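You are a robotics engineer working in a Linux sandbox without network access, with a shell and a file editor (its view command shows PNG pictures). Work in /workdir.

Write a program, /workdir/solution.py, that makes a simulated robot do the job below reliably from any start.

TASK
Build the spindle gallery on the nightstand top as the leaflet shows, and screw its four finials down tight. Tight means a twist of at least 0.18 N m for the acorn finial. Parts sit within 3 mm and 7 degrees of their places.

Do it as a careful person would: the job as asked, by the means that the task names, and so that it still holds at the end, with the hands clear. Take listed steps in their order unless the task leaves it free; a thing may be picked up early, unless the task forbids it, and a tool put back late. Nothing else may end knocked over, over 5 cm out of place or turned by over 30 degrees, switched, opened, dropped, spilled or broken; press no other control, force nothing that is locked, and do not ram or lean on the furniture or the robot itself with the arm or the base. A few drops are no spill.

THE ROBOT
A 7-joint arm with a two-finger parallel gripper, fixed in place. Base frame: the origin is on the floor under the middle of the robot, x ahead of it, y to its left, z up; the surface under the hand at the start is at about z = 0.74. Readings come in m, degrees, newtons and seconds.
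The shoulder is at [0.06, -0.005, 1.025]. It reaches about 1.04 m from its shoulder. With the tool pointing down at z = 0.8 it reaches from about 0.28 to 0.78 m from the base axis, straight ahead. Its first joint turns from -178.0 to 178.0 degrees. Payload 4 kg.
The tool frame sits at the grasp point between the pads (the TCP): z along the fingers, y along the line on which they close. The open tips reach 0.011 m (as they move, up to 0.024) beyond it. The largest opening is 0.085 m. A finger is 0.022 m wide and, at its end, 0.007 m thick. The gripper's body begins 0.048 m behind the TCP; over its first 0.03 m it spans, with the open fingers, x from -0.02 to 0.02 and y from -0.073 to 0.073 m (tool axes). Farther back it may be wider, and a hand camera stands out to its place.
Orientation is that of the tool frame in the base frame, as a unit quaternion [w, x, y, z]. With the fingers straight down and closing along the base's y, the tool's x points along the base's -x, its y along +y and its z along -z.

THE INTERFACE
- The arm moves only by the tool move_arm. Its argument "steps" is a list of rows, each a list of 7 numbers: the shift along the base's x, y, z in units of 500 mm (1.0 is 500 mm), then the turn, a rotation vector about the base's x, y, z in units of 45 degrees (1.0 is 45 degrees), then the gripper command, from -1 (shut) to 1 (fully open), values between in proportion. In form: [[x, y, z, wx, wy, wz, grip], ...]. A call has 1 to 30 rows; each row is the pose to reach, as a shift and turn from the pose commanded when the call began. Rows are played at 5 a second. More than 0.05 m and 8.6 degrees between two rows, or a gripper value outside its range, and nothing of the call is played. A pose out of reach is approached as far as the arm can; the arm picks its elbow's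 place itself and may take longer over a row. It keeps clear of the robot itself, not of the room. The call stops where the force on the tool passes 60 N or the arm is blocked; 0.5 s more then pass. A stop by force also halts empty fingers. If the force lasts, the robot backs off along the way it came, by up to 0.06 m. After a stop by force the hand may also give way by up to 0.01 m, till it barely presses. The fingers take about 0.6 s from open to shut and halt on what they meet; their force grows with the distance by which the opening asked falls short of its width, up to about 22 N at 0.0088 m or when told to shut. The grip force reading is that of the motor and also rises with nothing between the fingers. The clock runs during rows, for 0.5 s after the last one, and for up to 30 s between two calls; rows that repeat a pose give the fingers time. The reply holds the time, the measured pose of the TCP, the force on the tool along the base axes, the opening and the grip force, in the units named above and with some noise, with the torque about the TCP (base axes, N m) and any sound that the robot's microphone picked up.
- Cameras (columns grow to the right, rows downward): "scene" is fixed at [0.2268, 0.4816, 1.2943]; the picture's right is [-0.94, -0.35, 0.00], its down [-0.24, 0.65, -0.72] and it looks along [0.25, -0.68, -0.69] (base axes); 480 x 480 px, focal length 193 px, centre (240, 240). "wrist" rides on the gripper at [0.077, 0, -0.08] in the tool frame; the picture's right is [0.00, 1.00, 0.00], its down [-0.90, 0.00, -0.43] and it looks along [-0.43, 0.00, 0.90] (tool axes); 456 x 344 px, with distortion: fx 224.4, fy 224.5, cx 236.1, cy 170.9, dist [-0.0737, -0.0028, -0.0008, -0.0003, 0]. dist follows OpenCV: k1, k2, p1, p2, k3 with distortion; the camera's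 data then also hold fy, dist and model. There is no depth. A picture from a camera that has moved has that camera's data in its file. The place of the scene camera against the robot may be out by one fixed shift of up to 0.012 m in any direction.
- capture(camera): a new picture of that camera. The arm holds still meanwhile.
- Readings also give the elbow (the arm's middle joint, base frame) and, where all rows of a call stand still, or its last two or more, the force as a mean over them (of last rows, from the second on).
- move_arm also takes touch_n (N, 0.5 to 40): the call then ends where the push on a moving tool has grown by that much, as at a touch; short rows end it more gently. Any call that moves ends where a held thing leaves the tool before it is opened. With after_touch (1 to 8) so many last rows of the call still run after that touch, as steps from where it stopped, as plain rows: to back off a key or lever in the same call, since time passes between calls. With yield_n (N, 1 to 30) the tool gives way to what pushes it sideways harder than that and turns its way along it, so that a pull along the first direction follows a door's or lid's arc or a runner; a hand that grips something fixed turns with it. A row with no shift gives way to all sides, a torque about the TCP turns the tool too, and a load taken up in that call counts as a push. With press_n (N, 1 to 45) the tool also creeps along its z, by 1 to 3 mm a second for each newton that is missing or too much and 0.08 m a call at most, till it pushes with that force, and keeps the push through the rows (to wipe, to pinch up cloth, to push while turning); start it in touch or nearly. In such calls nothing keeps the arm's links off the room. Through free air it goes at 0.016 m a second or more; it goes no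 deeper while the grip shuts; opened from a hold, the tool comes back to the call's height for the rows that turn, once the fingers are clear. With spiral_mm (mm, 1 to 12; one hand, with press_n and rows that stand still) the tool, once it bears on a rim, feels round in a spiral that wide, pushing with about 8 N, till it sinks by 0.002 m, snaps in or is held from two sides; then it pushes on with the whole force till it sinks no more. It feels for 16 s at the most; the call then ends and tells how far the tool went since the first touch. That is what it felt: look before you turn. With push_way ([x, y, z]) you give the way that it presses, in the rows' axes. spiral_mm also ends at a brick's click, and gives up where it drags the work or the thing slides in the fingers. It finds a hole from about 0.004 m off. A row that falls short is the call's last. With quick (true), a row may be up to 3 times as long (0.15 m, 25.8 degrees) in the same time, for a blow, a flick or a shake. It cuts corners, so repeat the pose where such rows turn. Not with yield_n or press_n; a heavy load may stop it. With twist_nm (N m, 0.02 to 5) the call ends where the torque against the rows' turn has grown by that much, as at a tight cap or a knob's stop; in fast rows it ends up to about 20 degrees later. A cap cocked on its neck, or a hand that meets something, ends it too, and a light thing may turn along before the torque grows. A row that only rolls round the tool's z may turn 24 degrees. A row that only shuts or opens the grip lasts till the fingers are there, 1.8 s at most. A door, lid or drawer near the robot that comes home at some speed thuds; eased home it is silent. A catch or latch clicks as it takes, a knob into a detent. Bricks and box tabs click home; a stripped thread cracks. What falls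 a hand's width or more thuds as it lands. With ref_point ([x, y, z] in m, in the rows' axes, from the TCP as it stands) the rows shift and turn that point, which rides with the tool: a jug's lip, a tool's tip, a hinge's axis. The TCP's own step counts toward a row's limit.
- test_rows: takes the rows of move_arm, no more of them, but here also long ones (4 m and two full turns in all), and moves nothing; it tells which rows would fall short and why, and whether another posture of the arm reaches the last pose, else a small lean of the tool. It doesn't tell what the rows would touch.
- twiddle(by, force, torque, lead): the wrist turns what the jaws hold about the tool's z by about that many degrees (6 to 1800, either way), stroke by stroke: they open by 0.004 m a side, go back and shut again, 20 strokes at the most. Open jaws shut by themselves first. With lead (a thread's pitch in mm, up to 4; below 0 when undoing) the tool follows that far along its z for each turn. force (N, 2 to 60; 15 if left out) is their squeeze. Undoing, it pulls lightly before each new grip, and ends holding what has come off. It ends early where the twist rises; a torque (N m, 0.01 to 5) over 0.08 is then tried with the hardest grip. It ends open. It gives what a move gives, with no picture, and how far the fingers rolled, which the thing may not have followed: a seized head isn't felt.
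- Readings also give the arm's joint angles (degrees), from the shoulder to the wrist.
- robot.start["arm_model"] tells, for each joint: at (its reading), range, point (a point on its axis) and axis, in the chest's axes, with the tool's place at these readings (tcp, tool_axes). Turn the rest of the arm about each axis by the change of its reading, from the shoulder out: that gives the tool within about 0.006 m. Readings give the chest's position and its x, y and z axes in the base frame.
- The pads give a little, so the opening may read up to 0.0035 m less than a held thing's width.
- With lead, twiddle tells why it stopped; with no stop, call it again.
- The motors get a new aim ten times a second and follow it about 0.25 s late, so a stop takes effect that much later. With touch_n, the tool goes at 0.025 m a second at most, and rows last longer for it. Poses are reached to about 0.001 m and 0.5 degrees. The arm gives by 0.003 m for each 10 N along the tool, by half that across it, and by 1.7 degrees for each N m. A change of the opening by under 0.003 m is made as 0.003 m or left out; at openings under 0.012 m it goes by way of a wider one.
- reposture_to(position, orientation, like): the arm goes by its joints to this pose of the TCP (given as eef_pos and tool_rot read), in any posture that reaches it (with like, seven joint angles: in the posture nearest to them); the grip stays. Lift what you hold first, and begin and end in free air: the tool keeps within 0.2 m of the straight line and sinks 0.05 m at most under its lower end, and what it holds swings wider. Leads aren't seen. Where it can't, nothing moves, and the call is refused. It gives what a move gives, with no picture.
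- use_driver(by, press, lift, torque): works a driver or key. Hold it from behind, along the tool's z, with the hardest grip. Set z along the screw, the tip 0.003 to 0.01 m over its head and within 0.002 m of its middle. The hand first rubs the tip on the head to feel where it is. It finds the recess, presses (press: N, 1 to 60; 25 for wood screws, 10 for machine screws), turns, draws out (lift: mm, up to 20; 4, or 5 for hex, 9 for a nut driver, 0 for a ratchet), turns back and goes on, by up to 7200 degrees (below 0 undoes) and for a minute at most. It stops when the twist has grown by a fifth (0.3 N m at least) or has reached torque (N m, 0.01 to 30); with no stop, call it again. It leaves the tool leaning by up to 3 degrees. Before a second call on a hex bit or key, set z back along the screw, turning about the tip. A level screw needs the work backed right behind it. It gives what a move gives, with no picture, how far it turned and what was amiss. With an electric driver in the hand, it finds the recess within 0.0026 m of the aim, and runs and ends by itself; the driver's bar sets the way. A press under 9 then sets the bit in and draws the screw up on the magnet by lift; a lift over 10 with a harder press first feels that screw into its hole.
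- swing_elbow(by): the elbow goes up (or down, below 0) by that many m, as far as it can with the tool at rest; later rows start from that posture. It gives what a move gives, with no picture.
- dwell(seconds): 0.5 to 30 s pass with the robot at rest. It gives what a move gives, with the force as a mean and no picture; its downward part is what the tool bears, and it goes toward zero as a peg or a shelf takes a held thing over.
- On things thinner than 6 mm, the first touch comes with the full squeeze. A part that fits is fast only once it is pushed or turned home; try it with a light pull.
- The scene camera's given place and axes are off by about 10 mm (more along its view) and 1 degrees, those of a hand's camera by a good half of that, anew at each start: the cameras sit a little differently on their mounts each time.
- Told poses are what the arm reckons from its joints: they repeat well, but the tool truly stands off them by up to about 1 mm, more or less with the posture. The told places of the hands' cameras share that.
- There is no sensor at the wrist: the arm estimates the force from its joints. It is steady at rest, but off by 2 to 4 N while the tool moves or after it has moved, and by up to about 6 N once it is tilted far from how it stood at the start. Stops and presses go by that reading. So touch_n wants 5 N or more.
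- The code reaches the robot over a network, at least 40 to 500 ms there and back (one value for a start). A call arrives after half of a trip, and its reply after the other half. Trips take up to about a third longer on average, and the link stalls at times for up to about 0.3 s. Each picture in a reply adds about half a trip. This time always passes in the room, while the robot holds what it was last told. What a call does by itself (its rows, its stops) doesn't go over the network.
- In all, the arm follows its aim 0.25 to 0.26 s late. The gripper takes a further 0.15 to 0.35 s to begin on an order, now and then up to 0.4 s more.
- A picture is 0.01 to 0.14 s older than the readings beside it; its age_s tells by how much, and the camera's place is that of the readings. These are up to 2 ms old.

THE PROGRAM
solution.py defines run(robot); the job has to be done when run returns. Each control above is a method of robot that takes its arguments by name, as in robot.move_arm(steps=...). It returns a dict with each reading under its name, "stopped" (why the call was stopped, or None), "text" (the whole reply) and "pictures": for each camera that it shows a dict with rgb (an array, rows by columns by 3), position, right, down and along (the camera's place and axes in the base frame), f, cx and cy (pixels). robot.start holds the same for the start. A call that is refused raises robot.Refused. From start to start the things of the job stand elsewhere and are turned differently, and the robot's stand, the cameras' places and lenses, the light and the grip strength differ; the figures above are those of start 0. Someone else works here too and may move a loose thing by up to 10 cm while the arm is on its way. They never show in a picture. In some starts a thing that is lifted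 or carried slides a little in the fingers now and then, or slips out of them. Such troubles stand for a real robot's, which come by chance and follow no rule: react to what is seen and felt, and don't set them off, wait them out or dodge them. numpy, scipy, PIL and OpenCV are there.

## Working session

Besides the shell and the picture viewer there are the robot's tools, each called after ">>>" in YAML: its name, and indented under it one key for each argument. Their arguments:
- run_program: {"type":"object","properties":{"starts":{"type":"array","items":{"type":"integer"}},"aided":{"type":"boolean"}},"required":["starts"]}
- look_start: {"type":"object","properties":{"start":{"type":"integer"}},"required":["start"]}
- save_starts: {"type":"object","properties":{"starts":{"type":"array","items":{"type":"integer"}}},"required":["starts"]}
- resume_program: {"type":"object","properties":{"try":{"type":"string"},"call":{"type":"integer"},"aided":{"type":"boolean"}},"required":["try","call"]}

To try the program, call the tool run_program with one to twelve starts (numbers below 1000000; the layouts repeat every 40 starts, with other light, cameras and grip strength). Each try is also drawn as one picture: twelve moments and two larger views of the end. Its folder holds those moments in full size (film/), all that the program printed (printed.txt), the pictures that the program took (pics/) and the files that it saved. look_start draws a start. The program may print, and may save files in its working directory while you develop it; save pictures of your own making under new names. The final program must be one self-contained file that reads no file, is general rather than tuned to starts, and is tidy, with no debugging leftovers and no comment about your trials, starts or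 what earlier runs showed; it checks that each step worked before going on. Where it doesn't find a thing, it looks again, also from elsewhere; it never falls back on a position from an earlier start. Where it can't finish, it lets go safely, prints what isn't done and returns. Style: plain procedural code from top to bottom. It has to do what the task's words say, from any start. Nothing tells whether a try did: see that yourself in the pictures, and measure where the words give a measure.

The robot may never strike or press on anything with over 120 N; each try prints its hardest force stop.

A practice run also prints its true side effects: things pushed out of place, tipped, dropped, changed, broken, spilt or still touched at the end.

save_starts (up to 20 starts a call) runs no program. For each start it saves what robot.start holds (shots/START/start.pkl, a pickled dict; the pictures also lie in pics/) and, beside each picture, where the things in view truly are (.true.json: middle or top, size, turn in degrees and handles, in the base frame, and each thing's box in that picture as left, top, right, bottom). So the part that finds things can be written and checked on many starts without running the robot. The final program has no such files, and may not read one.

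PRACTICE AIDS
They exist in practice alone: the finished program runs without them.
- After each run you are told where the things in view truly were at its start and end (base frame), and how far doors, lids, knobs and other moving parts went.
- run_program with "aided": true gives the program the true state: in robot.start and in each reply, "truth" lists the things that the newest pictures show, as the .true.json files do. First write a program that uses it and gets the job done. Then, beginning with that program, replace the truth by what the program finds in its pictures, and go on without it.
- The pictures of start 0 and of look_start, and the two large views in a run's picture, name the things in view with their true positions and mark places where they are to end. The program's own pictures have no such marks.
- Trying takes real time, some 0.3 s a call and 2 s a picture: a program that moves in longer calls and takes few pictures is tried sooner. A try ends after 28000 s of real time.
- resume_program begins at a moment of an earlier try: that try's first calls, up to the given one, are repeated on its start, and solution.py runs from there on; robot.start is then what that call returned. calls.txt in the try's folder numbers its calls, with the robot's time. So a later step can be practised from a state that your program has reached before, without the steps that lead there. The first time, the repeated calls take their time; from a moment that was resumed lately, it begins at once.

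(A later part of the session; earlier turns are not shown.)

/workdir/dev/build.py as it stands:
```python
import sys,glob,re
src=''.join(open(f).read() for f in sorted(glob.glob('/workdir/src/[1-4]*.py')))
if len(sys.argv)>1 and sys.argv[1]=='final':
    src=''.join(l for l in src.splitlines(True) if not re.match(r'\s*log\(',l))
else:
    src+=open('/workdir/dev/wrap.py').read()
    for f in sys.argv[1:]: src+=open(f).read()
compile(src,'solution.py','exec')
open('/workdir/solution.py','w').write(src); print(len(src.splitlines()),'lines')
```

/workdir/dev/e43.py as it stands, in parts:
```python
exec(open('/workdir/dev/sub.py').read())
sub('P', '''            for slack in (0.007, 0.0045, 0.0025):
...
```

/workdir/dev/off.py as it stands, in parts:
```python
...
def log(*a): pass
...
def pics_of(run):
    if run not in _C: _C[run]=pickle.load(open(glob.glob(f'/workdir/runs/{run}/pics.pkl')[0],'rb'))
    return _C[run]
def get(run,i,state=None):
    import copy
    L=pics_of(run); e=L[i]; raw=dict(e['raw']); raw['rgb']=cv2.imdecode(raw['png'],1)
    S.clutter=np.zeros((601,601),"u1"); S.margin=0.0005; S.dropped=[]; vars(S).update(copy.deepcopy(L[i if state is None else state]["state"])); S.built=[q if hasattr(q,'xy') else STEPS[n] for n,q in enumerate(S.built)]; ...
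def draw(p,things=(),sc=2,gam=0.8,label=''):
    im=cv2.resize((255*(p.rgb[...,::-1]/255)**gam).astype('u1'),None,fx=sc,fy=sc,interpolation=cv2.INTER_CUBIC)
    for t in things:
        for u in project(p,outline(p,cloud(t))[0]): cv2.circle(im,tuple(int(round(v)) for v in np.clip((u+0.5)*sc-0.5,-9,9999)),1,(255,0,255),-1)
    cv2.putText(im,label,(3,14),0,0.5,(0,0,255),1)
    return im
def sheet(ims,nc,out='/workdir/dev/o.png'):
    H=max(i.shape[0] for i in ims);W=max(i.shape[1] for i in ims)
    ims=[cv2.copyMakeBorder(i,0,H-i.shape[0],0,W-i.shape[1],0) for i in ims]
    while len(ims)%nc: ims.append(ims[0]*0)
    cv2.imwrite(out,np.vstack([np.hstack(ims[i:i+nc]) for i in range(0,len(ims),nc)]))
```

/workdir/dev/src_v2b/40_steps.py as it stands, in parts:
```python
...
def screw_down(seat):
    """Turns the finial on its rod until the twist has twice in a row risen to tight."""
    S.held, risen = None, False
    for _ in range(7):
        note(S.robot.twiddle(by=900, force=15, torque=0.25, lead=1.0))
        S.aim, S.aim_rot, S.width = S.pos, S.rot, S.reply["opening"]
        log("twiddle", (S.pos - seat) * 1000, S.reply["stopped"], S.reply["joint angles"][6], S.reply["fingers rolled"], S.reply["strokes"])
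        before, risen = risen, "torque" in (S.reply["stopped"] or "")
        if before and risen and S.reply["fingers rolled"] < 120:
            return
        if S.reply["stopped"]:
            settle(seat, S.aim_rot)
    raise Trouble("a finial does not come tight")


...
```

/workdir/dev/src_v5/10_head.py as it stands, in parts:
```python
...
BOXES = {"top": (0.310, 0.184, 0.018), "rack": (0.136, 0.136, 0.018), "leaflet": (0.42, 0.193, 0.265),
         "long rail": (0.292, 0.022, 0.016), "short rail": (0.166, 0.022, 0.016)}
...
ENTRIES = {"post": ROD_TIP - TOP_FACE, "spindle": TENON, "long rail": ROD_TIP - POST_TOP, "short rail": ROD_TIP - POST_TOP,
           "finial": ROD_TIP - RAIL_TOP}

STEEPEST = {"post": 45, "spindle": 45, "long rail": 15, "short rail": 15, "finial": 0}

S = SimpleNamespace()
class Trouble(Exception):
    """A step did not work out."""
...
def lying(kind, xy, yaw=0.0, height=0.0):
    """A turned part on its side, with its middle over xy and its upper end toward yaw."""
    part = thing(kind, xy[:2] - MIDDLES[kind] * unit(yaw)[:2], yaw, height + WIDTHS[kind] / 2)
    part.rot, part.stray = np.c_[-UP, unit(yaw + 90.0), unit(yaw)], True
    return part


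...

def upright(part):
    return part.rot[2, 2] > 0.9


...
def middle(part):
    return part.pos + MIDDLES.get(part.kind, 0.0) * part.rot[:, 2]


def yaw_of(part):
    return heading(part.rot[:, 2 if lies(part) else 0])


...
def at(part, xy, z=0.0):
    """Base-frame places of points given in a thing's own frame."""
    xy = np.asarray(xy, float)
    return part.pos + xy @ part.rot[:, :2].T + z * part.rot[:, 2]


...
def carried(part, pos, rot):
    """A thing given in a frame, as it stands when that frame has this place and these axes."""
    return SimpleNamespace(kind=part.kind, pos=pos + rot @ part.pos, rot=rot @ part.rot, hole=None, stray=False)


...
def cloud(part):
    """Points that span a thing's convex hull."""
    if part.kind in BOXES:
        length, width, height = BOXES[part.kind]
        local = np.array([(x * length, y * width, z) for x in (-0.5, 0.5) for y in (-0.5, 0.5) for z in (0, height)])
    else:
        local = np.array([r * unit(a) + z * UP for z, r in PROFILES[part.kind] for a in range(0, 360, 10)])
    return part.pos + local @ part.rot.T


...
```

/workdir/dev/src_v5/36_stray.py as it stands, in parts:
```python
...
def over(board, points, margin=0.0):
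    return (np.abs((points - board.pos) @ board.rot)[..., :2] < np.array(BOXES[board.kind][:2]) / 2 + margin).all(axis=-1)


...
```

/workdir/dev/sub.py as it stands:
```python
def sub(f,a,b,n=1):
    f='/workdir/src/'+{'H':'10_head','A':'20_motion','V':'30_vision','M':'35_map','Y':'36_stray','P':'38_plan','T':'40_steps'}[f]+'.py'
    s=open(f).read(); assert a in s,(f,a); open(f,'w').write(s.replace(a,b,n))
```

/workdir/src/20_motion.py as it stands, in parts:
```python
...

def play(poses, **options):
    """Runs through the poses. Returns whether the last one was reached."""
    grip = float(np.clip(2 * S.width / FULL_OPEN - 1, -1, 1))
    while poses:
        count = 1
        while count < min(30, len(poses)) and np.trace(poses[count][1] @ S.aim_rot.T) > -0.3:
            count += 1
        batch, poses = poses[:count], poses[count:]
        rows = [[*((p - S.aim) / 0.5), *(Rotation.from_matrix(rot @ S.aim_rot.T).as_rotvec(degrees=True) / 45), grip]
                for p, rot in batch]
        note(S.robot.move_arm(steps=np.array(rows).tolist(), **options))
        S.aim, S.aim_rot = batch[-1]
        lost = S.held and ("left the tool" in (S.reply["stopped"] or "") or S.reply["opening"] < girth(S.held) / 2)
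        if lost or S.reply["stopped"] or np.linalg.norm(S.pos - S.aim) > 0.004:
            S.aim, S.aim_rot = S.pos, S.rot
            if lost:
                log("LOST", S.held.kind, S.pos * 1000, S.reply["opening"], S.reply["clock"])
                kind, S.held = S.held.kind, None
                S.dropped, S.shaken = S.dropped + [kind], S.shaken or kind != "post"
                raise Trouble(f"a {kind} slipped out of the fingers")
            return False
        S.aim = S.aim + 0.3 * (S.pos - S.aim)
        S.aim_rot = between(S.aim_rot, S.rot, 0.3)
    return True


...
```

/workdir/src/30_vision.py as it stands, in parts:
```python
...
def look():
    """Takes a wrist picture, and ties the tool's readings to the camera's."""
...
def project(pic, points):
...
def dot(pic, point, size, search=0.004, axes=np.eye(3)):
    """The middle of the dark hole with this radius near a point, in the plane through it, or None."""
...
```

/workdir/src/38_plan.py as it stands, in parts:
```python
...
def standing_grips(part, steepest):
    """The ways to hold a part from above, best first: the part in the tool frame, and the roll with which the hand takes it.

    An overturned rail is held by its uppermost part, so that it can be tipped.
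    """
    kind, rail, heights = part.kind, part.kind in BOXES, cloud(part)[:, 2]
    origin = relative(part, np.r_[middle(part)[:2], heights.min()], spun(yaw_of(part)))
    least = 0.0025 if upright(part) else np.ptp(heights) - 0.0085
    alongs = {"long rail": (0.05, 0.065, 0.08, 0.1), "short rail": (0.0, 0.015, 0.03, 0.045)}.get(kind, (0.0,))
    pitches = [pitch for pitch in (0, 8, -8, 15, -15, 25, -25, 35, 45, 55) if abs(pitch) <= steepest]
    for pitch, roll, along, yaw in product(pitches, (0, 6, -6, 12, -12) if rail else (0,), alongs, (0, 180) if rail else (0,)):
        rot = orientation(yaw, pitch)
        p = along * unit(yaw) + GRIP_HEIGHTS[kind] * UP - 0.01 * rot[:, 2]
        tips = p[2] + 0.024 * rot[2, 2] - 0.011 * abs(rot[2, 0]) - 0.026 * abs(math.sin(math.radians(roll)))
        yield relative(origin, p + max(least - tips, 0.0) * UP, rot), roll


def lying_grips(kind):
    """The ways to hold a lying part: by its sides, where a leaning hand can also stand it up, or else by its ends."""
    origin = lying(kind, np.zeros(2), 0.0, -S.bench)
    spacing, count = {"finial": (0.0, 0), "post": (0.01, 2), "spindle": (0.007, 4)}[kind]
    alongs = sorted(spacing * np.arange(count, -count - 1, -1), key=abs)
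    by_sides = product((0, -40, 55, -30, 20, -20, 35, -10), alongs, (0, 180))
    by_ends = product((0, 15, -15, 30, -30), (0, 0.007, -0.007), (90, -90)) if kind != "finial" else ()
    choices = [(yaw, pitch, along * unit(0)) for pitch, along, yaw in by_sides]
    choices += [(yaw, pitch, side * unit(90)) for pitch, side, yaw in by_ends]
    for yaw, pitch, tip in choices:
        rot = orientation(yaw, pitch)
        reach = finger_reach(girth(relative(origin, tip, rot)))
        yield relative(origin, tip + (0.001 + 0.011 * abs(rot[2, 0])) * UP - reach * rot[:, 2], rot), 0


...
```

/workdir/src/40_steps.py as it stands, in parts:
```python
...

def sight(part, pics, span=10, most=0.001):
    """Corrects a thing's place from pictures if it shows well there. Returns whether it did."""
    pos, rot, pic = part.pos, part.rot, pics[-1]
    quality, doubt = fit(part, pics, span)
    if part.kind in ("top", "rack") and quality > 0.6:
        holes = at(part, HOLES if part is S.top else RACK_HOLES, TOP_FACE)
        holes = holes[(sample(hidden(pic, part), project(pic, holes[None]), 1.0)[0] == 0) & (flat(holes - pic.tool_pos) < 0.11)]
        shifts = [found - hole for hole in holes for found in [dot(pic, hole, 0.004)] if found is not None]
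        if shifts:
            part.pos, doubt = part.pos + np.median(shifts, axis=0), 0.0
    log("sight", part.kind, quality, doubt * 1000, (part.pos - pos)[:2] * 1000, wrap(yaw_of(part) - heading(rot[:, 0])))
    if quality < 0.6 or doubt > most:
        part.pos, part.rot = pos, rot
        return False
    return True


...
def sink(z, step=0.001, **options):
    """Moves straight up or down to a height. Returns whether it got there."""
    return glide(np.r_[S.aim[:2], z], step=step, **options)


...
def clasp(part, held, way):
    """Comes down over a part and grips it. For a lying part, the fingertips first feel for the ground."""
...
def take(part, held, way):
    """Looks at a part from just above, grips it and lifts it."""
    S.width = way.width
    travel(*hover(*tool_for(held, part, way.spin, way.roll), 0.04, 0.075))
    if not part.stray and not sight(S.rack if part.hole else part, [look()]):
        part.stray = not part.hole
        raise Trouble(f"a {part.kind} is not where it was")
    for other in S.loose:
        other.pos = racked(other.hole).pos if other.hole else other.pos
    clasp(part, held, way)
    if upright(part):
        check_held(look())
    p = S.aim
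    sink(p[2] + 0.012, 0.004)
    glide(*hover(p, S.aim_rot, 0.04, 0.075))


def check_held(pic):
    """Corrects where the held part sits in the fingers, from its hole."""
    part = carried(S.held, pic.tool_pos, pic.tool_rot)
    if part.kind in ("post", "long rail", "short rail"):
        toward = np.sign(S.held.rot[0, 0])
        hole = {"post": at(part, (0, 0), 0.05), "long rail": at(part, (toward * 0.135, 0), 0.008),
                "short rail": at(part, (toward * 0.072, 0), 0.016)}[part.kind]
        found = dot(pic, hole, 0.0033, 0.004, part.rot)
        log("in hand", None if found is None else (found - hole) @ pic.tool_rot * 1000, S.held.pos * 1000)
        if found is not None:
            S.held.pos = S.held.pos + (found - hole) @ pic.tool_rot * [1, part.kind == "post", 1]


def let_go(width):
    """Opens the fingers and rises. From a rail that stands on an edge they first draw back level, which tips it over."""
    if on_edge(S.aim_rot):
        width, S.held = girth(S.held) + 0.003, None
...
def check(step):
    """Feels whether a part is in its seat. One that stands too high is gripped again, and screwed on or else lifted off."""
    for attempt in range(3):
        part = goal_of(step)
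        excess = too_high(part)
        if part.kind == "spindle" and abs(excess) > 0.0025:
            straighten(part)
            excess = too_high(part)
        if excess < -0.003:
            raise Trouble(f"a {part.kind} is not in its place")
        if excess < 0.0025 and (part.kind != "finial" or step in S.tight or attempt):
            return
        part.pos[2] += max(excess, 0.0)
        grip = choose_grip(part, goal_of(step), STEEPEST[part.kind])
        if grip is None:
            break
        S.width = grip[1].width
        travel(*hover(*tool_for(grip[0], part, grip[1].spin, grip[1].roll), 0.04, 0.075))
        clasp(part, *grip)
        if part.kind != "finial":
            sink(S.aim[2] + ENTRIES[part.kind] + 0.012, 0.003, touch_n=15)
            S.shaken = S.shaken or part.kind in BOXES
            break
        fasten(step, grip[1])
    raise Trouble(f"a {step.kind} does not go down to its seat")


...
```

```bash
cd /workdir && python3 - <<'E'
exec(open('/workdir/dev/sub.py').read())
sub('H','''    """Points that span a thing's convex hull."""
    if part.kind in BOXES:
        length, width, height = BOXES[part.kind]
        local = np.array([(x * length, y * width, z) for x in (-0.5, 0.5) for y in (-0.5, 0.5) for z in (0, height)])
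''','''    """Points that span a thing's convex hull. The long rail is half as high at its lapped ends."""
    if part.kind in BOXES:
        length, width, height = BOXES[part.kind]
        levels = [(length, 0.0), (length, height)]
        if part.kind == "long rail":
            levels = [(length, 0.0), (length, height / 2), (length - 2 * width, height)]
        local = np.array([(x * size, y * width, z) for x in (-0.5, 0.5) for y in (-0.5, 0.5) for size, z in levels])
''')
sub('P','"long rail": (0.05, 0.065, 0.08, 0.1)','"long rail": (0.06, 0.072, 0.085, 0.1)')
sub('T','''def check_held(pic):
    """Corrects where the held part sits in the fingers, from its hole."""
    part = carried(S.held, pic.tool_pos, pic.tool_rot)
    if part.kind in ("post", "long rail", "short rail"):
        toward = np.sign(S.held.rot[0, 0])
        hole = {"post": at(part, (0, 0), 0.05), "long rail": at(part, (toward * 0.135, 0), 0.008),
                "short rail": at(part, (toward * 0.072, 0), 0.016)}[part.kind]
        found = dot(pic, hole, 0.0033, 0.004, part.rot)
        log("in hand", None if found is None else (found - hole) @ pic.tool_rot * 1000, S.held.pos * 1000)
        if found is not None:
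            S.held.pos = S.held.pos + (found - hole) @ pic.tool_rot * [1, part.kind == "post", 1]
''','''def check_held(pic):
    """Corrects where the held part sits in the fingers, from its hole. Returns False if a rail's hole should show and does not."""
    part, rail = carried(S.held, pic.tool_pos, pic.tool_rot), S.held.kind in BOXES
    if part.kind not in ROD_HOLES:
        return True
    along, height = ROD_HOLES[part.kind]
    hole = at(part, (np.sign(S.held.rot[0, 0]) * along, 0.0), height)
    for shift in (0.0, 0.006, -0.006, 0.012, -0.012, 0.018, -0.018) if rail else (0.0,):
        found = dot(pic, hole + shift * part.rot[:, 0], 0.0033, 0.004, part.rot)
        if found is not None:
            log("in hand", (found - hole) @ pic.tool_rot * 1000, S.held.pos * 1000, project(pic, hole))
            S.held.pos = S.held.pos + (found - hole) @ pic.tool_rot * [1, not rail, 1]
            return True
    log("in hand", None, S.held.pos * 1000, project(pic, hole))
    return not rail or project(pic, hole)[1] < 28
''')
sub('H','''
STEEPEST = {''','''
# How far a part may be gripped aslant; and where its hole for the rod opens, along it and above its underside.
ROD_HOLES = {"post": (0.0, 0.05), "long rail": (0.135, 0.008), "short rail": (0.072, 0.016)}
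STEEPEST = {''')
sub('H','''# How far a part may be gripped aslant; and where its hole for the rod opens, along it and above its underside.''','''# Where a part's hole for the rod opens, along it and above its underside; and how far aslant the hand may hold the part.''')
sub('T','''    if not part.stray and not sight(S.rack if part.hole else part, [look()]):''','''    if not part.stray and not sight(S.rack if part.hole else part, [look()], least=0.45):''')
sub('T','''    if upright(part):
        check_held(look())
''','''    if upright(part) and not check_held(look()) and not part.stray:
        let_go(way.width)
        raise Trouble(f"a {part.kind} was gripped at the wrong place")
''')
sub('T','def sight(part, pics, span=10, most=0.001):','def sight(part, pics, span=10, most=0.001, least=0.6):')
sub('T','    if quality < 0.6 or doubt > most:','    if quality < least or doubt > most:')
sub('T','''    if part.kind in ("top", "rack") and quality > 0.6:''','''    if part.kind in ("top", "rack") and quality >= least:''')
sub('H','''def upright(part):''','''def upright(part):''')
sub('A','''                kind, S.held = S.held.kind, None
                S.dropped, S.shaken = S.dropped + [kind], S.shaken or kind != "post"
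''','''                kind, S.held = S.held.kind, None
                note_fall(kind)
''')
sub('A','''def play(poses''','''def note_fall(kind):
    """A part that has fallen may lie any way up, and may have knocked spindles over."""
    S.dropped, S.shaken = S.dropped + [kind], S.shaken or kind != "post"


def play(poses''')
sub('T','''        if excess < -0.003:
            raise''','''        if excess < -0.003:
            note_fall(part.kind)
            raise''')
sub('T','''        clasp(part, *grip)
        if part.kind != "finial":
            sink(S.aim[2] + ENTRIES[part.kind] + 0.012, 0.003, touch_n=15)
            S.shaken = S.shaken or part.kind in BOXES
            break
''','''        clasp(part, *grip)
        if part.kind != "finial":
            sink(S.aim[2] + ENTRIES[part.kind] + 0.012, 0.003, touch_n=15)
            break
''')
sub('T','''        part.pos[2] += max(excess, 0.0)
''','''        if part.kind in BOXES:
            note_fall(part.kind)
        part.pos[2] += max(excess, 0.0)
''')
sub('A','''        if S.reply["stopped"]:
            break
''','''        if S.reply["stopped"] and "robot's body" not in S.reply["stopped"]:
            break
''')
sub('P','''    by_ends = product((0, 15, -15, 30, -30), (0, 0.007, -0.007), (90, -90)) if kind != "finial" else ()
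''','''    by_ends = product((0, 15, -15, 30, -30), (0, 0.007, -0.007), (90, -90))
    if kind == "finial":
        by_ends = product((0, 15, 30, -20), (0,), (25, -25, 155, -155, 90, -90))
''')
E
grep -n "def check(step" -A30 src/40_steps.py; cat > dev/t54.py <<'E'
exec(open('/workdir/dev/off.py').read())
p=get('048_start113',357); S.surface=pics_of('048_start113')[357]['surface']
print([(q.kind,middle(q)*1000,yaw_of(q)) for q in S.loose], S.leaflet.pos, yaw_of(S.leaflet))
part=lying('finial',np.array([0.6617,0.5372]),0)
t=[t for t in p.truth if 'finial' in t['name']]; print(t)
sheet([draw(get('048_start113',i),[part,S.leaflet],1.5) for i in (352,353,354)],3)
E
python3 dev/t54.py; grep inspect runs/048_start113/log.txt | tail -2
```

```text
537:def check(step):
538-    """Feels whether a part is in its seat. One that stands too high is gripped again, and screwed on or else lifted off."""
539-    for attempt in range(3):
540-        part = goal_of(step)
541-        excess = too_high(part)
542-        if part.kind == "spindle" and abs(excess) > 0.0025:
543-            straighten(part)
544-            excess = too_high(part)
545-        if excess < -0.003:
546-            note_fall(part.kind)
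547-            raise Trouble(f"a {part.kind} is not in its place")
548-        if excess < 0.0025 and (part.kind != "finial" or step in S.tight or attempt):
549-            return
550-        if part.kind in BOXES:
551-            note_fall(part.kind)
552-        part.pos[2] += max(excess, 0.0)
553-        grip = choose_grip(part, goal_of(step), STEEPEST[part.kind])
554-        if grip is None:
555-            break
556-        S.width = grip[1].width
557-        travel(*hover(*tool_for(grip[0], part, grip[1].spin, grip[1].roll), 0.04, 0.075))
558-        clasp(part, *grip)
559-        if part.kind != "finial":
560-            sink(S.aim[2] + ENTRIES[part.kind] + 0.012, 0.003, touch_n=15)
561-            break
562-        fasten(step, grip[1])
563-    raise Trouble(f"a {step.kind} does not go down to its seat")
564-
565-
566-def recover(regrip):
567-    """Looks the bench over after a mishap. A spindle may have stayed in the rack, and a held part may need a new grip."""
[] [0.55 0.76 0.74] -54.515520408357304
[]
[c2049 p482] inspect finial [663.68 537.16 753.01] -151.1 0.737 lying 3
[c2055 p485] inspect finial [663.68 537.16 753.01] -149.2 0.738 lying 3
```

View /workdir/dev/o.png

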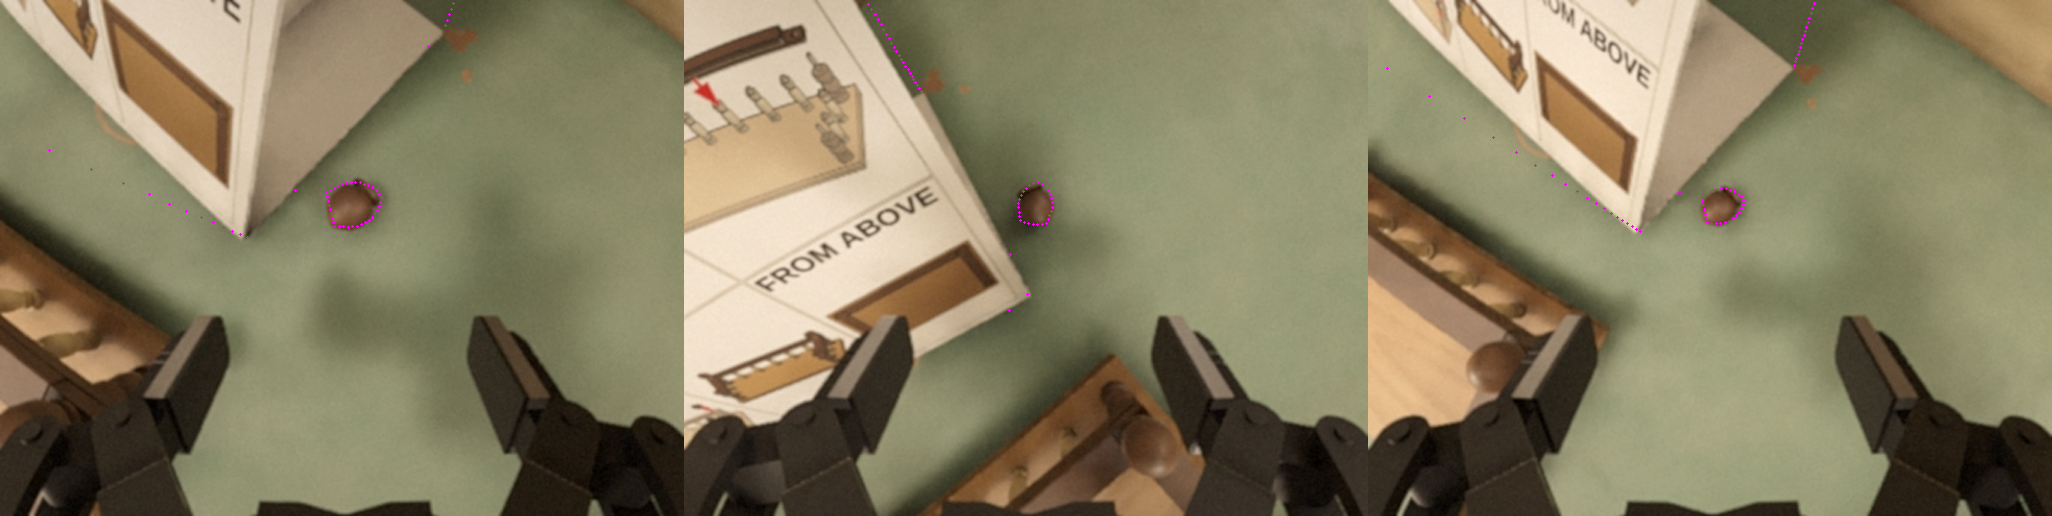

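```bash
cd /workdir && python3 dev/build.py final && python3 dev/lint.py 130; wc -l solution.py; sed -n 1,420p solution.py
```

```text
1665 lines
unused top ['run']
dups []
S only stored set()
1271 131 """Corrects where the held part sits in the fingers, from it
1665 solution.py
"""Builds the spindle gallery on the nightstand top and screws its four finials tight.

Lengths are in metres and angles in degrees, in the robot's base frame.
"""
import math
from contextlib import suppress
from functools import partial
from itertools import chain, islice, product
from types import SimpleNamespace

import cv2
import numpy as np
from scipy.optimize import least_squares
from scipy.spatial.transform import Rotation

FULL_OPEN = 0.085
CAMERA_PLACE = np.array([0.077, 0.0, -0.08])
CAMERA_TILT = 25.5
CAMERA_AXES = Rotation.from_euler("ZX", [90.0, -CAMERA_TILT], degrees=True).as_matrix()
WRIST_BOXES = [((0.035, -0.018, -0.125), (0.1, 0.018, -0.072)), ((0.035, -0.05, -0.18), (0.088, 0.05, -0.13)),
               ((-0.06, -0.02, -0.125), (-0.035, 0.02, -0.07)), ((-0.048, -0.048, -0.36), (0.048, 0.048, -0.12))]
UP = np.array([0.0, 0.0, 1.0])

# Boxes as length, width and height; turned parts as (height, radius) along their outline.
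BOXES = {"top": (0.310, 0.184, 0.018), "rack": (0.136, 0.136, 0.018), "leaflet": (0.42, 0.193, 0.265),
         "long rail": (0.292, 0.022, 0.016), "short rail": (0.166, 0.022, 0.016)}
PROFILES = {"post": [(0.0, 0.0108), (0.050, 0.0108)],
            "spindle": [(0.0, 0.003), (0.0065, 0.0065), (0.0565, 0.0065), (0.063, 0.003)],
            "finial": [(0.0, 0.0102), (0.008, 0.0122), (0.012, 0.013), (0.016, 0.0128), (0.020, 0.0117),
                       (0.024, 0.0095), (0.027, 0.007), (0.0295, 0.0038), (0.031, 0.0005)]}
MIDDLES = {"post": 0.025, "spindle": 0.0315, "long rail": 0.008, "short rail": 0.008, "finial": 0.012}
COUNTS = {"post": 4, "spindle": 9, "long rail": 1, "short rail": 2, "finial": 4}

# Places on the nightstand top, in its own frame, and heights over the bench.
RODS = [(-0.135, 0.072), (0.135, 0.072), (-0.135, -0.072), (0.135, -0.072)]
HOLES = [(x, 0.072) for x in (-0.09, -0.045, 0.0, 0.045, 0.09)] + [(x, y) for x in (-0.135, 0.135) for y in (0.024, -0.024)]
RACK_HOLES = [(x, y) for x in (-0.045, 0.0, 0.045) for y in (-0.045, 0.0, 0.045)]
TOP_FACE, POST_TOP, RAIL_TOP, ROD_TIP = 0.018, 0.068, 0.084, 0.094
TENON = 0.0065

# The leaflet's steps in their order: part, place, yaw and height. A short rail's x points to its notched end.
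STEPS = [SimpleNamespace(kind=kind, xy=xy, yaw=yaw, height=height) for kind, places, yaw, height in (
    ("post", RODS, 0.0, TOP_FACE),
    ("spindle", HOLES, 0.0, TOP_FACE - TENON),
    ("long rail", [(0.0, 0.072)], 0.0, POST_TOP),
    ("short rail", [(-0.135, 0.0), (0.135, 0.0)], 90.0, POST_TOP),
    ("finial", RODS, 0.0, RAIL_TOP)) for xy in places]

# For each part: its width, how high it is gripped, and how far above its seat it meets the rod's tip or the hole's rim.
WIDTHS = {"post": 0.0216, "spindle": 0.013, "long rail": 0.022, "short rail": 0.022, "finial": 0.026}
GRIP_HEIGHTS = {"post": 0.035, "spindle": 0.0435, "long rail": 0.0165, "short rail": 0.0165, "finial": 0.017}
ENTRIES = {"post": ROD_TIP - TOP_FACE, "spindle": TENON, "long rail": ROD_TIP - POST_TOP, "short rail": ROD_TIP - POST_TOP,
           "finial": ROD_TIP - RAIL_TOP}

# Where a part's hole for the rod opens, along it and above its underside; and how far aslant the hand may hold the part.
ROD_HOLES = {"post": (0.0, 0.05), "long rail": (0.135, 0.008), "short rail": (0.072, 0.016)}
STEEPEST = {"post": 45, "spindle": 45, "long rail": 15, "short rail": 15, "finial": 0}

S = SimpleNamespace()


class Trouble(Exception):
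    """A step did not work out."""


# ---------------------------------------------------------------- geometry

def wrap(angle):
    return (angle + 180.0) % 360.0 - 180.0


def heading(v):
    return math.degrees(math.atan2(v[1], v[0]))


def unit(angle):
    return np.array([math.cos(math.radians(angle)), math.sin(math.radians(angle)), 0.0])


def spun(angle):
    return np.c_[unit(angle), unit(angle + 90.0), UP]


def flat(v):
    return np.linalg.norm(np.asarray(v)[..., :2], axis=-1)


def thing(kind, xy, yaw=0.0, height=0.0):
    """A thing whose underside's middle stands at xy, so high over the bench."""
    return SimpleNamespace(kind=kind, pos=np.array([xy[0], xy[1], S.bench + height]), rot=spun(yaw), hole=None, stray=False)


def lying(kind, xy, yaw=0.0, height=0.0):
    """A turned part on its side, with its middle over xy and its upper end toward yaw."""
    part = thing(kind, xy[:2] - MIDDLES[kind] * unit(yaw)[:2], yaw, height + WIDTHS[kind] / 2)
    part.rot, part.stray = np.c_[-UP, unit(yaw + 90.0), unit(yaw)], True
    return part


def tipped(kind, xy, yaw=0.0, height=0.0, angle=90.0):
    """A rail that is turned about its length by an angle, with its middle over xy."""
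    part = thing(kind, xy, yaw, height)
    part.rot, part.stray = Rotation.from_euler("ZX", [yaw, angle], degrees=True).as_matrix(), True
    part.pos += (part.pos[2] - cloud(part)[:, 2].min()) * UP - MIDDLES[kind] * part.rot[:, 2] * [1, 1, 0]
    return part


def upright(part):
    return part.rot[2, 2] > 0.9


def lies(part):
    return part.kind in PROFILES and not upright(part)


def middle(part):
    return part.pos + MIDDLES.get(part.kind, 0.0) * part.rot[:, 2]


def yaw_of(part):
    return heading(part.rot[:, 2 if lies(part) else 0])


def move(part, shift, turn):
    """Shifts a thing along the bench, and turns it about the plumb line through its middle."""
    part.pos = middle(part) + spun(turn) @ (part.pos - middle(part)) + [shift[0], shift[1], 0.0]
    part.rot = spun(turn) @ part.rot


def at(part, xy, z=0.0):
    """Base-frame places of points given in a thing's own frame."""
    xy = np.asarray(xy, float)
    return part.pos + xy @ part.rot[:, :2].T + z * part.rot[:, 2]


def goal_of(step):
    return thing(step.kind, at(S.top, step.xy), yaw_of(S.top) + step.yaw, step.height)


def carried(part, pos, rot):
    """A thing given in a frame, as it stands when that frame has this place and these axes."""
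    return SimpleNamespace(kind=part.kind, pos=pos + rot @ part.pos, rot=rot @ part.rot, hole=None, stray=False)


def relative(part, pos, rot):
    """The inverse of carried."""
    return carried(part, -rot.T @ pos, rot.T)


def cloud(part):
    """Points that span a thing's convex hull. The long rail is half as high at its lapped ends."""
    if part.kind in BOXES:
        length, width, height = BOXES[part.kind]
        levels = [(length, 0.0), (length, height)]
        if part.kind == "long rail":
            levels = [(length, 0.0), (length, height / 2), (length - 2 * width, height)]
        local = np.array([(x * size, y * width, z) for x in (-0.5, 0.5) for y in (-0.5, 0.5) for size, z in levels])
    else:
        local = np.array([r * unit(a) + z * UP for z, r in PROFILES[part.kind] for a in range(0, 360, 10)])
    return part.pos + local @ part.rot.T


def girth(held):
    """The width of a held thing between the fingers."""
    return np.ptp(cloud(held)[:, 1])


def skin(part):
    """Points all over what a hand from above can meet of a thing. The leaflet stands like a roof."""
    if part.kind not in BOXES:
        return cloud(part)
    length, width, height = BOXES[part.kind]
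    x, y = np.meshgrid(*[np.linspace(-size / 2, size / 2, int(size / 0.005) + 2) for size in (length, width)])
    z = height * (1 - 2 * np.abs(y) / width) if part.kind == "leaflet" else np.full_like(x, height)
    local = np.c_[x.ravel(), y.ravel(), z.ravel()]
    if part.kind == "top":
        local = np.vstack([local, [(*rod, z) for rod in RODS for z in np.linspace(TOP_FACE, ROD_TIP, 12)]])
    return part.pos + local @ part.rot.T


def gap(points, boxes):
    """The least distance from the points to any of the boxes; below zero inside one."""
    beyond = np.maximum(boxes[:, None, 0] - points, points - boxes[:, None, 1])
    return (np.linalg.norm(np.maximum(beyond, 0), axis=2) + np.minimum(beyond.max(axis=2), 0)).min(initial=1.0)


def room(p, rot, width, points, held=None):
    """How far the hand at a pose, with what it holds, stays from these points."""
    boxes = [*hand_boxes(width), *WRIST_BOXES] + ([(cloud(held).min(axis=0), cloud(held).max(axis=0))] if held else [])
    return gap((points[flat(points - p) < 0.24] - p) @ rot, np.array(boxes))


def lowest(p, rot):
    """How low the wrist and its camera hang at a pose."""
    return p[2] + (np.array(WRIST_BOXES) * rot[2]).min(axis=1).sum(axis=1).min()


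def hand_boxes(width):
    """The gripper at an opening, as (lower corner, upper corner) boxes in the tool frame."""
    tip, half = finger_reach(width), width / 2
    finger = [((-0.011, half, tip - 0.02), (0.011, half + 0.008, tip)),
              ((-0.012, half, tip - 0.04), (0.012, half + 0.016, tip - 0.02)),
              ((-0.014, half, tip - 0.05), (0.014, half + 0.034, tip - 0.04)),
              ((-0.02, min(half, 0.013), -0.075), (0.02, half + 0.034, tip - 0.048))]
    mirrored = [((a[0], -b[1], a[2]), (b[0], -a[1], b[2])) for a, b in finger]
    body = [((-x, -y, -0.14), (x, y, z)) for x, y, z in ((0.02, 0.03, -0.048), (0.02, 0.07, -0.06), (0.038, 0.04, -0.078))]
    return np.array(finger + mirrored + body)


def finger_reach(width):
    """How far the fingertips stand out beyond the grasp point."""
    return math.sqrt(0.0572 ** 2 - (width / 2 - 0.0015) ** 2) - 0.0322 + 0.0035 * width / FULL_OPEN


# ---------------------------------------------------------------- the arm

def orientation(yaw, pitch=0.0, roll=0.0):
    """Fingers down with the camera on the side of yaw; pitch swings the fingertips to that side."""
    return Rotation.from_euler("ZYX", [yaw, -pitch, 180.0 + roll], degrees=True).as_matrix()


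def note(reply):
    w, x, y, z = reply["tool_rot"]
    S.reply, S.rot, S.pos = reply, Rotation.from_quat([x, y, z, w]).as_matrix(), np.array(reply["eef_pos"]) + S.bias


def wake(robot):
    S.robot, S.bias, S.mount, S.bench = robot, np.zeros(3), np.zeros(6), 0.74
    S.top = S.rack = S.leaflet = S.held = S.taken = None
    S.loose, S.built, S.tight, S.offsets, S.misses, S.dropped = [], [], [], [], [], []
    S.clutter, S.margin, S.shaken = np.zeros((601, 601), np.uint8), 0.0005, False
    note(robot.start)
    S.aim, S.aim_rot, S.width = S.pos, S.rot, FULL_OPEN
    model = robot.start["arm_model"]
    joints = np.array(model["point"])
    S.shoulder = np.array(robot.start["chest position"]) + [joints[0, 0], joints[0, 1], joints[1, 2]]
    S.upper, S.fore = np.linalg.norm(joints[3] - joints[1]), np.linalg.norm(joints[5] - joints[3])
    S.hand = np.linalg.norm(np.array(model["tcp"]) - joints[5])
    S.reach = S.upper + S.fore - 0.008


def azimuth(p):
    return heading(np.asarray(p)[:2] - S.shoulder[:2])


def radius(p):
    return flat(np.asarray(p)[..., :2] - S.shoulder[:2])


def reachable(p, rot):
    wrist = p - S.hand * rot[:, 2] - S.shoulder
    span = np.linalg.norm(wrist)
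    if not 0.262 < span < S.reach or rot[2, 2] > -0.3 or abs(polar(p, rot)[3]) > 160:
        return False
    out = unit(heading(wrist))
    rise = math.asin(wrist[2] / span) + math.acos((S.upper ** 2 + span ** 2 - S.fore ** 2) / (2 * S.upper * span))
    forearm = (wrist - S.upper * (out * math.cos(rise) + UP * math.sin(rise))) / S.fore
    return np.cross(forearm, rot[:, 2]) @ np.cross(UP, out) > 0.17 and forearm @ rot[:, 2] > -0.28


def rod_reach():
    """How far out a rod may stand for the upright hand to bring a finial over it."""
    return math.sqrt(S.reach ** 2 - (S.bench + ROD_TIP + 0.045 + S.hand - S.shoulder[2]) ** 2)


def note_fall(kind):
    """A part that has fallen may lie any way up, and may have knocked spindles over."""
    S.dropped, S.shaken = S.dropped + [kind], S.shaken or kind != "post"


def play(poses, **options):
    """Runs through the poses. Returns whether the last one was reached."""
    grip = float(np.clip(2 * S.width / FULL_OPEN - 1, -1, 1))
    while poses:
        count = 1
        while count < min(30, len(poses)) and np.trace(poses[count][1] @ S.aim_rot.T) > -0.3:
            count += 1
        batch, poses = poses[:count], poses[count:]
        rows = [[*((p - S.aim) / 0.5), *(Rotation.from_matrix(rot @ S.aim_rot.T).as_rotvec(degrees=True) / 45), grip]
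                for p, rot in batch]
        note(S.robot.move_arm(steps=np.array(rows).tolist(), **options))
        S.aim, S.aim_rot = batch[-1]
        lost = S.held and ("left the tool" in (S.reply["stopped"] or "") or S.reply["opening"] < girth(S.held) / 2)
        if lost or S.reply["stopped"] or np.linalg.norm(S.pos - S.aim) > 0.004:
            S.aim, S.aim_rot = S.pos, S.rot
            if lost:
                kind, S.held = S.held.kind, None
                note_fall(kind)
                raise Trouble(f"a {kind} slipped out of the fingers")
            return False
        S.aim = S.aim + 0.3 * (S.pos - S.aim)
        S.aim_rot = between(S.aim_rot, S.rot, 0.3)
    return True


def between(first, last, share):
    return Rotation.from_rotvec(share * Rotation.from_matrix(last @ first.T).as_rotvec()).as_matrix() @ first


def glide(p, rot=None, step=0.015, **options):
    """Moves in a straight line. Returns whether it got there."""
    rot = S.aim_rot if rot is None else rot
    turn = math.degrees(Rotation.from_matrix(rot @ S.aim_rot.T).magnitude())
    count = max(math.ceil(np.linalg.norm(p - S.aim) / step), math.ceil(turn / 5), 1)
    shares = np.arange(1, count + 1) / count
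    return play([(S.aim + share * (p - S.aim), between(S.aim_rot, rot, share)) for share in shares], **options)


def settle(p, rot):
    """Goes to a pose close by as exactly as the arm can."""
    glide(p, rot)
    for _ in range(3):
        if flat(S.pos - p) < 0.00045:
            break
        glide(S.aim + (p - S.pos) * [1, 1, 0], rot)


def set_opening(width):
    S.width = width
    play([(S.aim, S.aim_rot)] * 2)


def polar(p, rot, spin=0.0):
    """A pose as radius, azimuth and height, with yaw from the radial line, pitch and roll."""
    yaw, pitch, roll = Rotation.from_matrix(rot).as_euler("ZYX", degrees=True)
    return np.array([radius(p), azimuth(p), p[2], spin + wrap(yaw - azimuth(p) - spin), -pitch, wrap(roll - 180.0)])


def pose_of(key):
    """The inverse of polar; a pose beyond the arm's reach is drawn in."""
    p, rot = S.shoulder * [1, 1, 0] + key[0] * unit(key[1]) + key[2] * UP, orientation(key[1] + key[3], key[4], key[5])
    wrist = p - S.hand * rot[:, 2] - S.shoulder
    excess = flat(wrist) - math.sqrt((S.reach - 0.0002) ** 2 - wrist[2] ** 2)
    return p - max(excess, 0.0) * unit(heading(wrist)), rot


def route(p, rot, height, limit):
    """Poses up to a height, round the shoulder within a radius, and down to the goal."""
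    first, last = polar(S.aim, S.aim_rot, np.clip(S.reply["joint angles"][6], -90, 90)), polar(p, rot)
    keys = np.array([first, first, first, last, last, last])
    keys[1:5, 2] = np.maximum(keys[1:5, 2], height)
    keys[2:4, 0] = np.minimum(keys[2:4, 0], limit)
    for key in keys[1:5]:
        while np.abs(key[4:]).max() > 3 and not reachable(*pose_of(key)):
            key[4:] *= 0.9
    poses = []
    for a, b in zip(keys, keys[1:]):
        d = b - a
        shift = math.hypot(d[0], d[2], max(a[0], b[0]) * math.radians(d[1]))
        count = math.ceil(max(shift / 0.035, math.hypot(d[1] + d[3], d[4], d[5]) / 7.0))
        poses += [pose_of(a + d * (i + 1) / count) for i in range(count)]
    return poses or [(p, rot)]


def unwind():
    """Rises high over the bench, and there sets the arm's joints straight."""
    side, level = azimuth(S.pos), S.bench + 0.38
    for turn in (0, -20, 20, 0, -40, 40, 0, -20, 20):
        play(route(*pose_of([0.48, side, level, np.clip(S.reply["joint angles"][6], -120, 120), 0, 0]), level, 0.48))
        if S.pos[2] > level - 0.08:
            p, rot = pose_of([0.5, side + turn, level, 0, 0, 0])
            x, y, z, w = Rotation.from_matrix(rot).as_quat()
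            straight = [side + turn, 25, 0, 55, 0, 100, 0]
            with suppress(S.robot.Refused):
                note(S.robot.reposture_to(position=p.tolist(), orientation=[w, x, y, z], like=straight))
                S.aim, S.aim_rot = S.pos, S.rot
                return


def travel(p, rot, height=None):
    """Goes to a pose by a route that clears the work and the leaflet."""
    points = skin(S.leaflet)[::3] if S.leaflet else np.zeros((0, 3))
    height = height or S.bench + 0.185
    for attempt in range(3):
        if attempt or abs(S.reply["joint angles"][0] - azimuth(S.pos)) > 95 or S.reply["joint angles"][5] < 0:
            unwind()
        ends = min(room(*pose, S.reply["opening"], points, S.held) for pose in ((p, rot), (S.aim, S.aim_rot)))
        for level, limit in [(height, limit) for limit in (1.0, 0.6, 0.52, 0.44, 0.36)] + [(S.bench + 0.36, 0.5)]:
            poses = route(p, rot, level, limit)
            if all(room(*pose, S.reply["opening"], points, S.held) > min(ends - 0.002, 0.02) for pose in poses):
                break
        if play(poses + poses[-1:] * 2) or not S.reply["stopped"] and np.linalg.norm(S.pos - p) < 0.012 and glide(p, rot):
            return
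        if S.reply["stopped"] and "robot's body" not in S.reply["stopped"]:
            break
    raise Trouble("the arm was stopped on its way")


def view_pose(target, distance, yaw, pitch, above=0.0):
    """The pose from which a target shows so many degrees above the middle of the picture."""
    rot, lean = orientation(yaw, pitch), math.radians(CAMERA_TILT - above)
    return target - rot @ (distance * np.array([-math.sin(lean), 0.0, math.cos(lean)]) + CAMERA_PLACE), rot


# ---------------------------------------------------------------- pictures

def look():
    """Takes a wrist picture, and ties the tool's readings to the camera's."""
    pic = picture(S.robot.capture(camera="wrist")["pictures"]["wrist"], S.reply["opening"])
    S.offsets.append(pic.tool_pos - S.reply["eef_pos"])
    bias = np.median(S.offsets[-7:], axis=0)
    S.bias, S.aim, S.pos, S.rot = bias, S.aim + bias - S.bias, pic.tool_pos, pic.tool_rot
    return pic


def picture(raw, opening):
    u, _, vt = np.linalg.svd(np.c_[raw["right"], raw["down"], raw["along"]])
    pic = SimpleNamespace(raw=raw, rgb=raw["rgb"].astype(np.float32), axes=u @ vt, opening=opening, blind=None)
    pic.tool_rot = pic.axes @ CAMERA_AXES.T
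    pic.tool_pos = raw["position"] - pic.tool_rot @ CAMERA_PLACE
    logs = np.log(cv2.GaussianBlur(pic.rgb, (0, 0), 0.8) + 6.0)
    pic.light, pic.tint = logs[..., 1], logs[..., ::2] - logs[..., 1:2]
    return pic


def camera(pic):
    """The camera's true place and axes, with the error of its mount taken out."""
    return pic.raw["position"] + pic.axes @ S.mount[:3], pic.axes @ Rotation.from_rotvec(S.mount[3:]).as_matrix()
```

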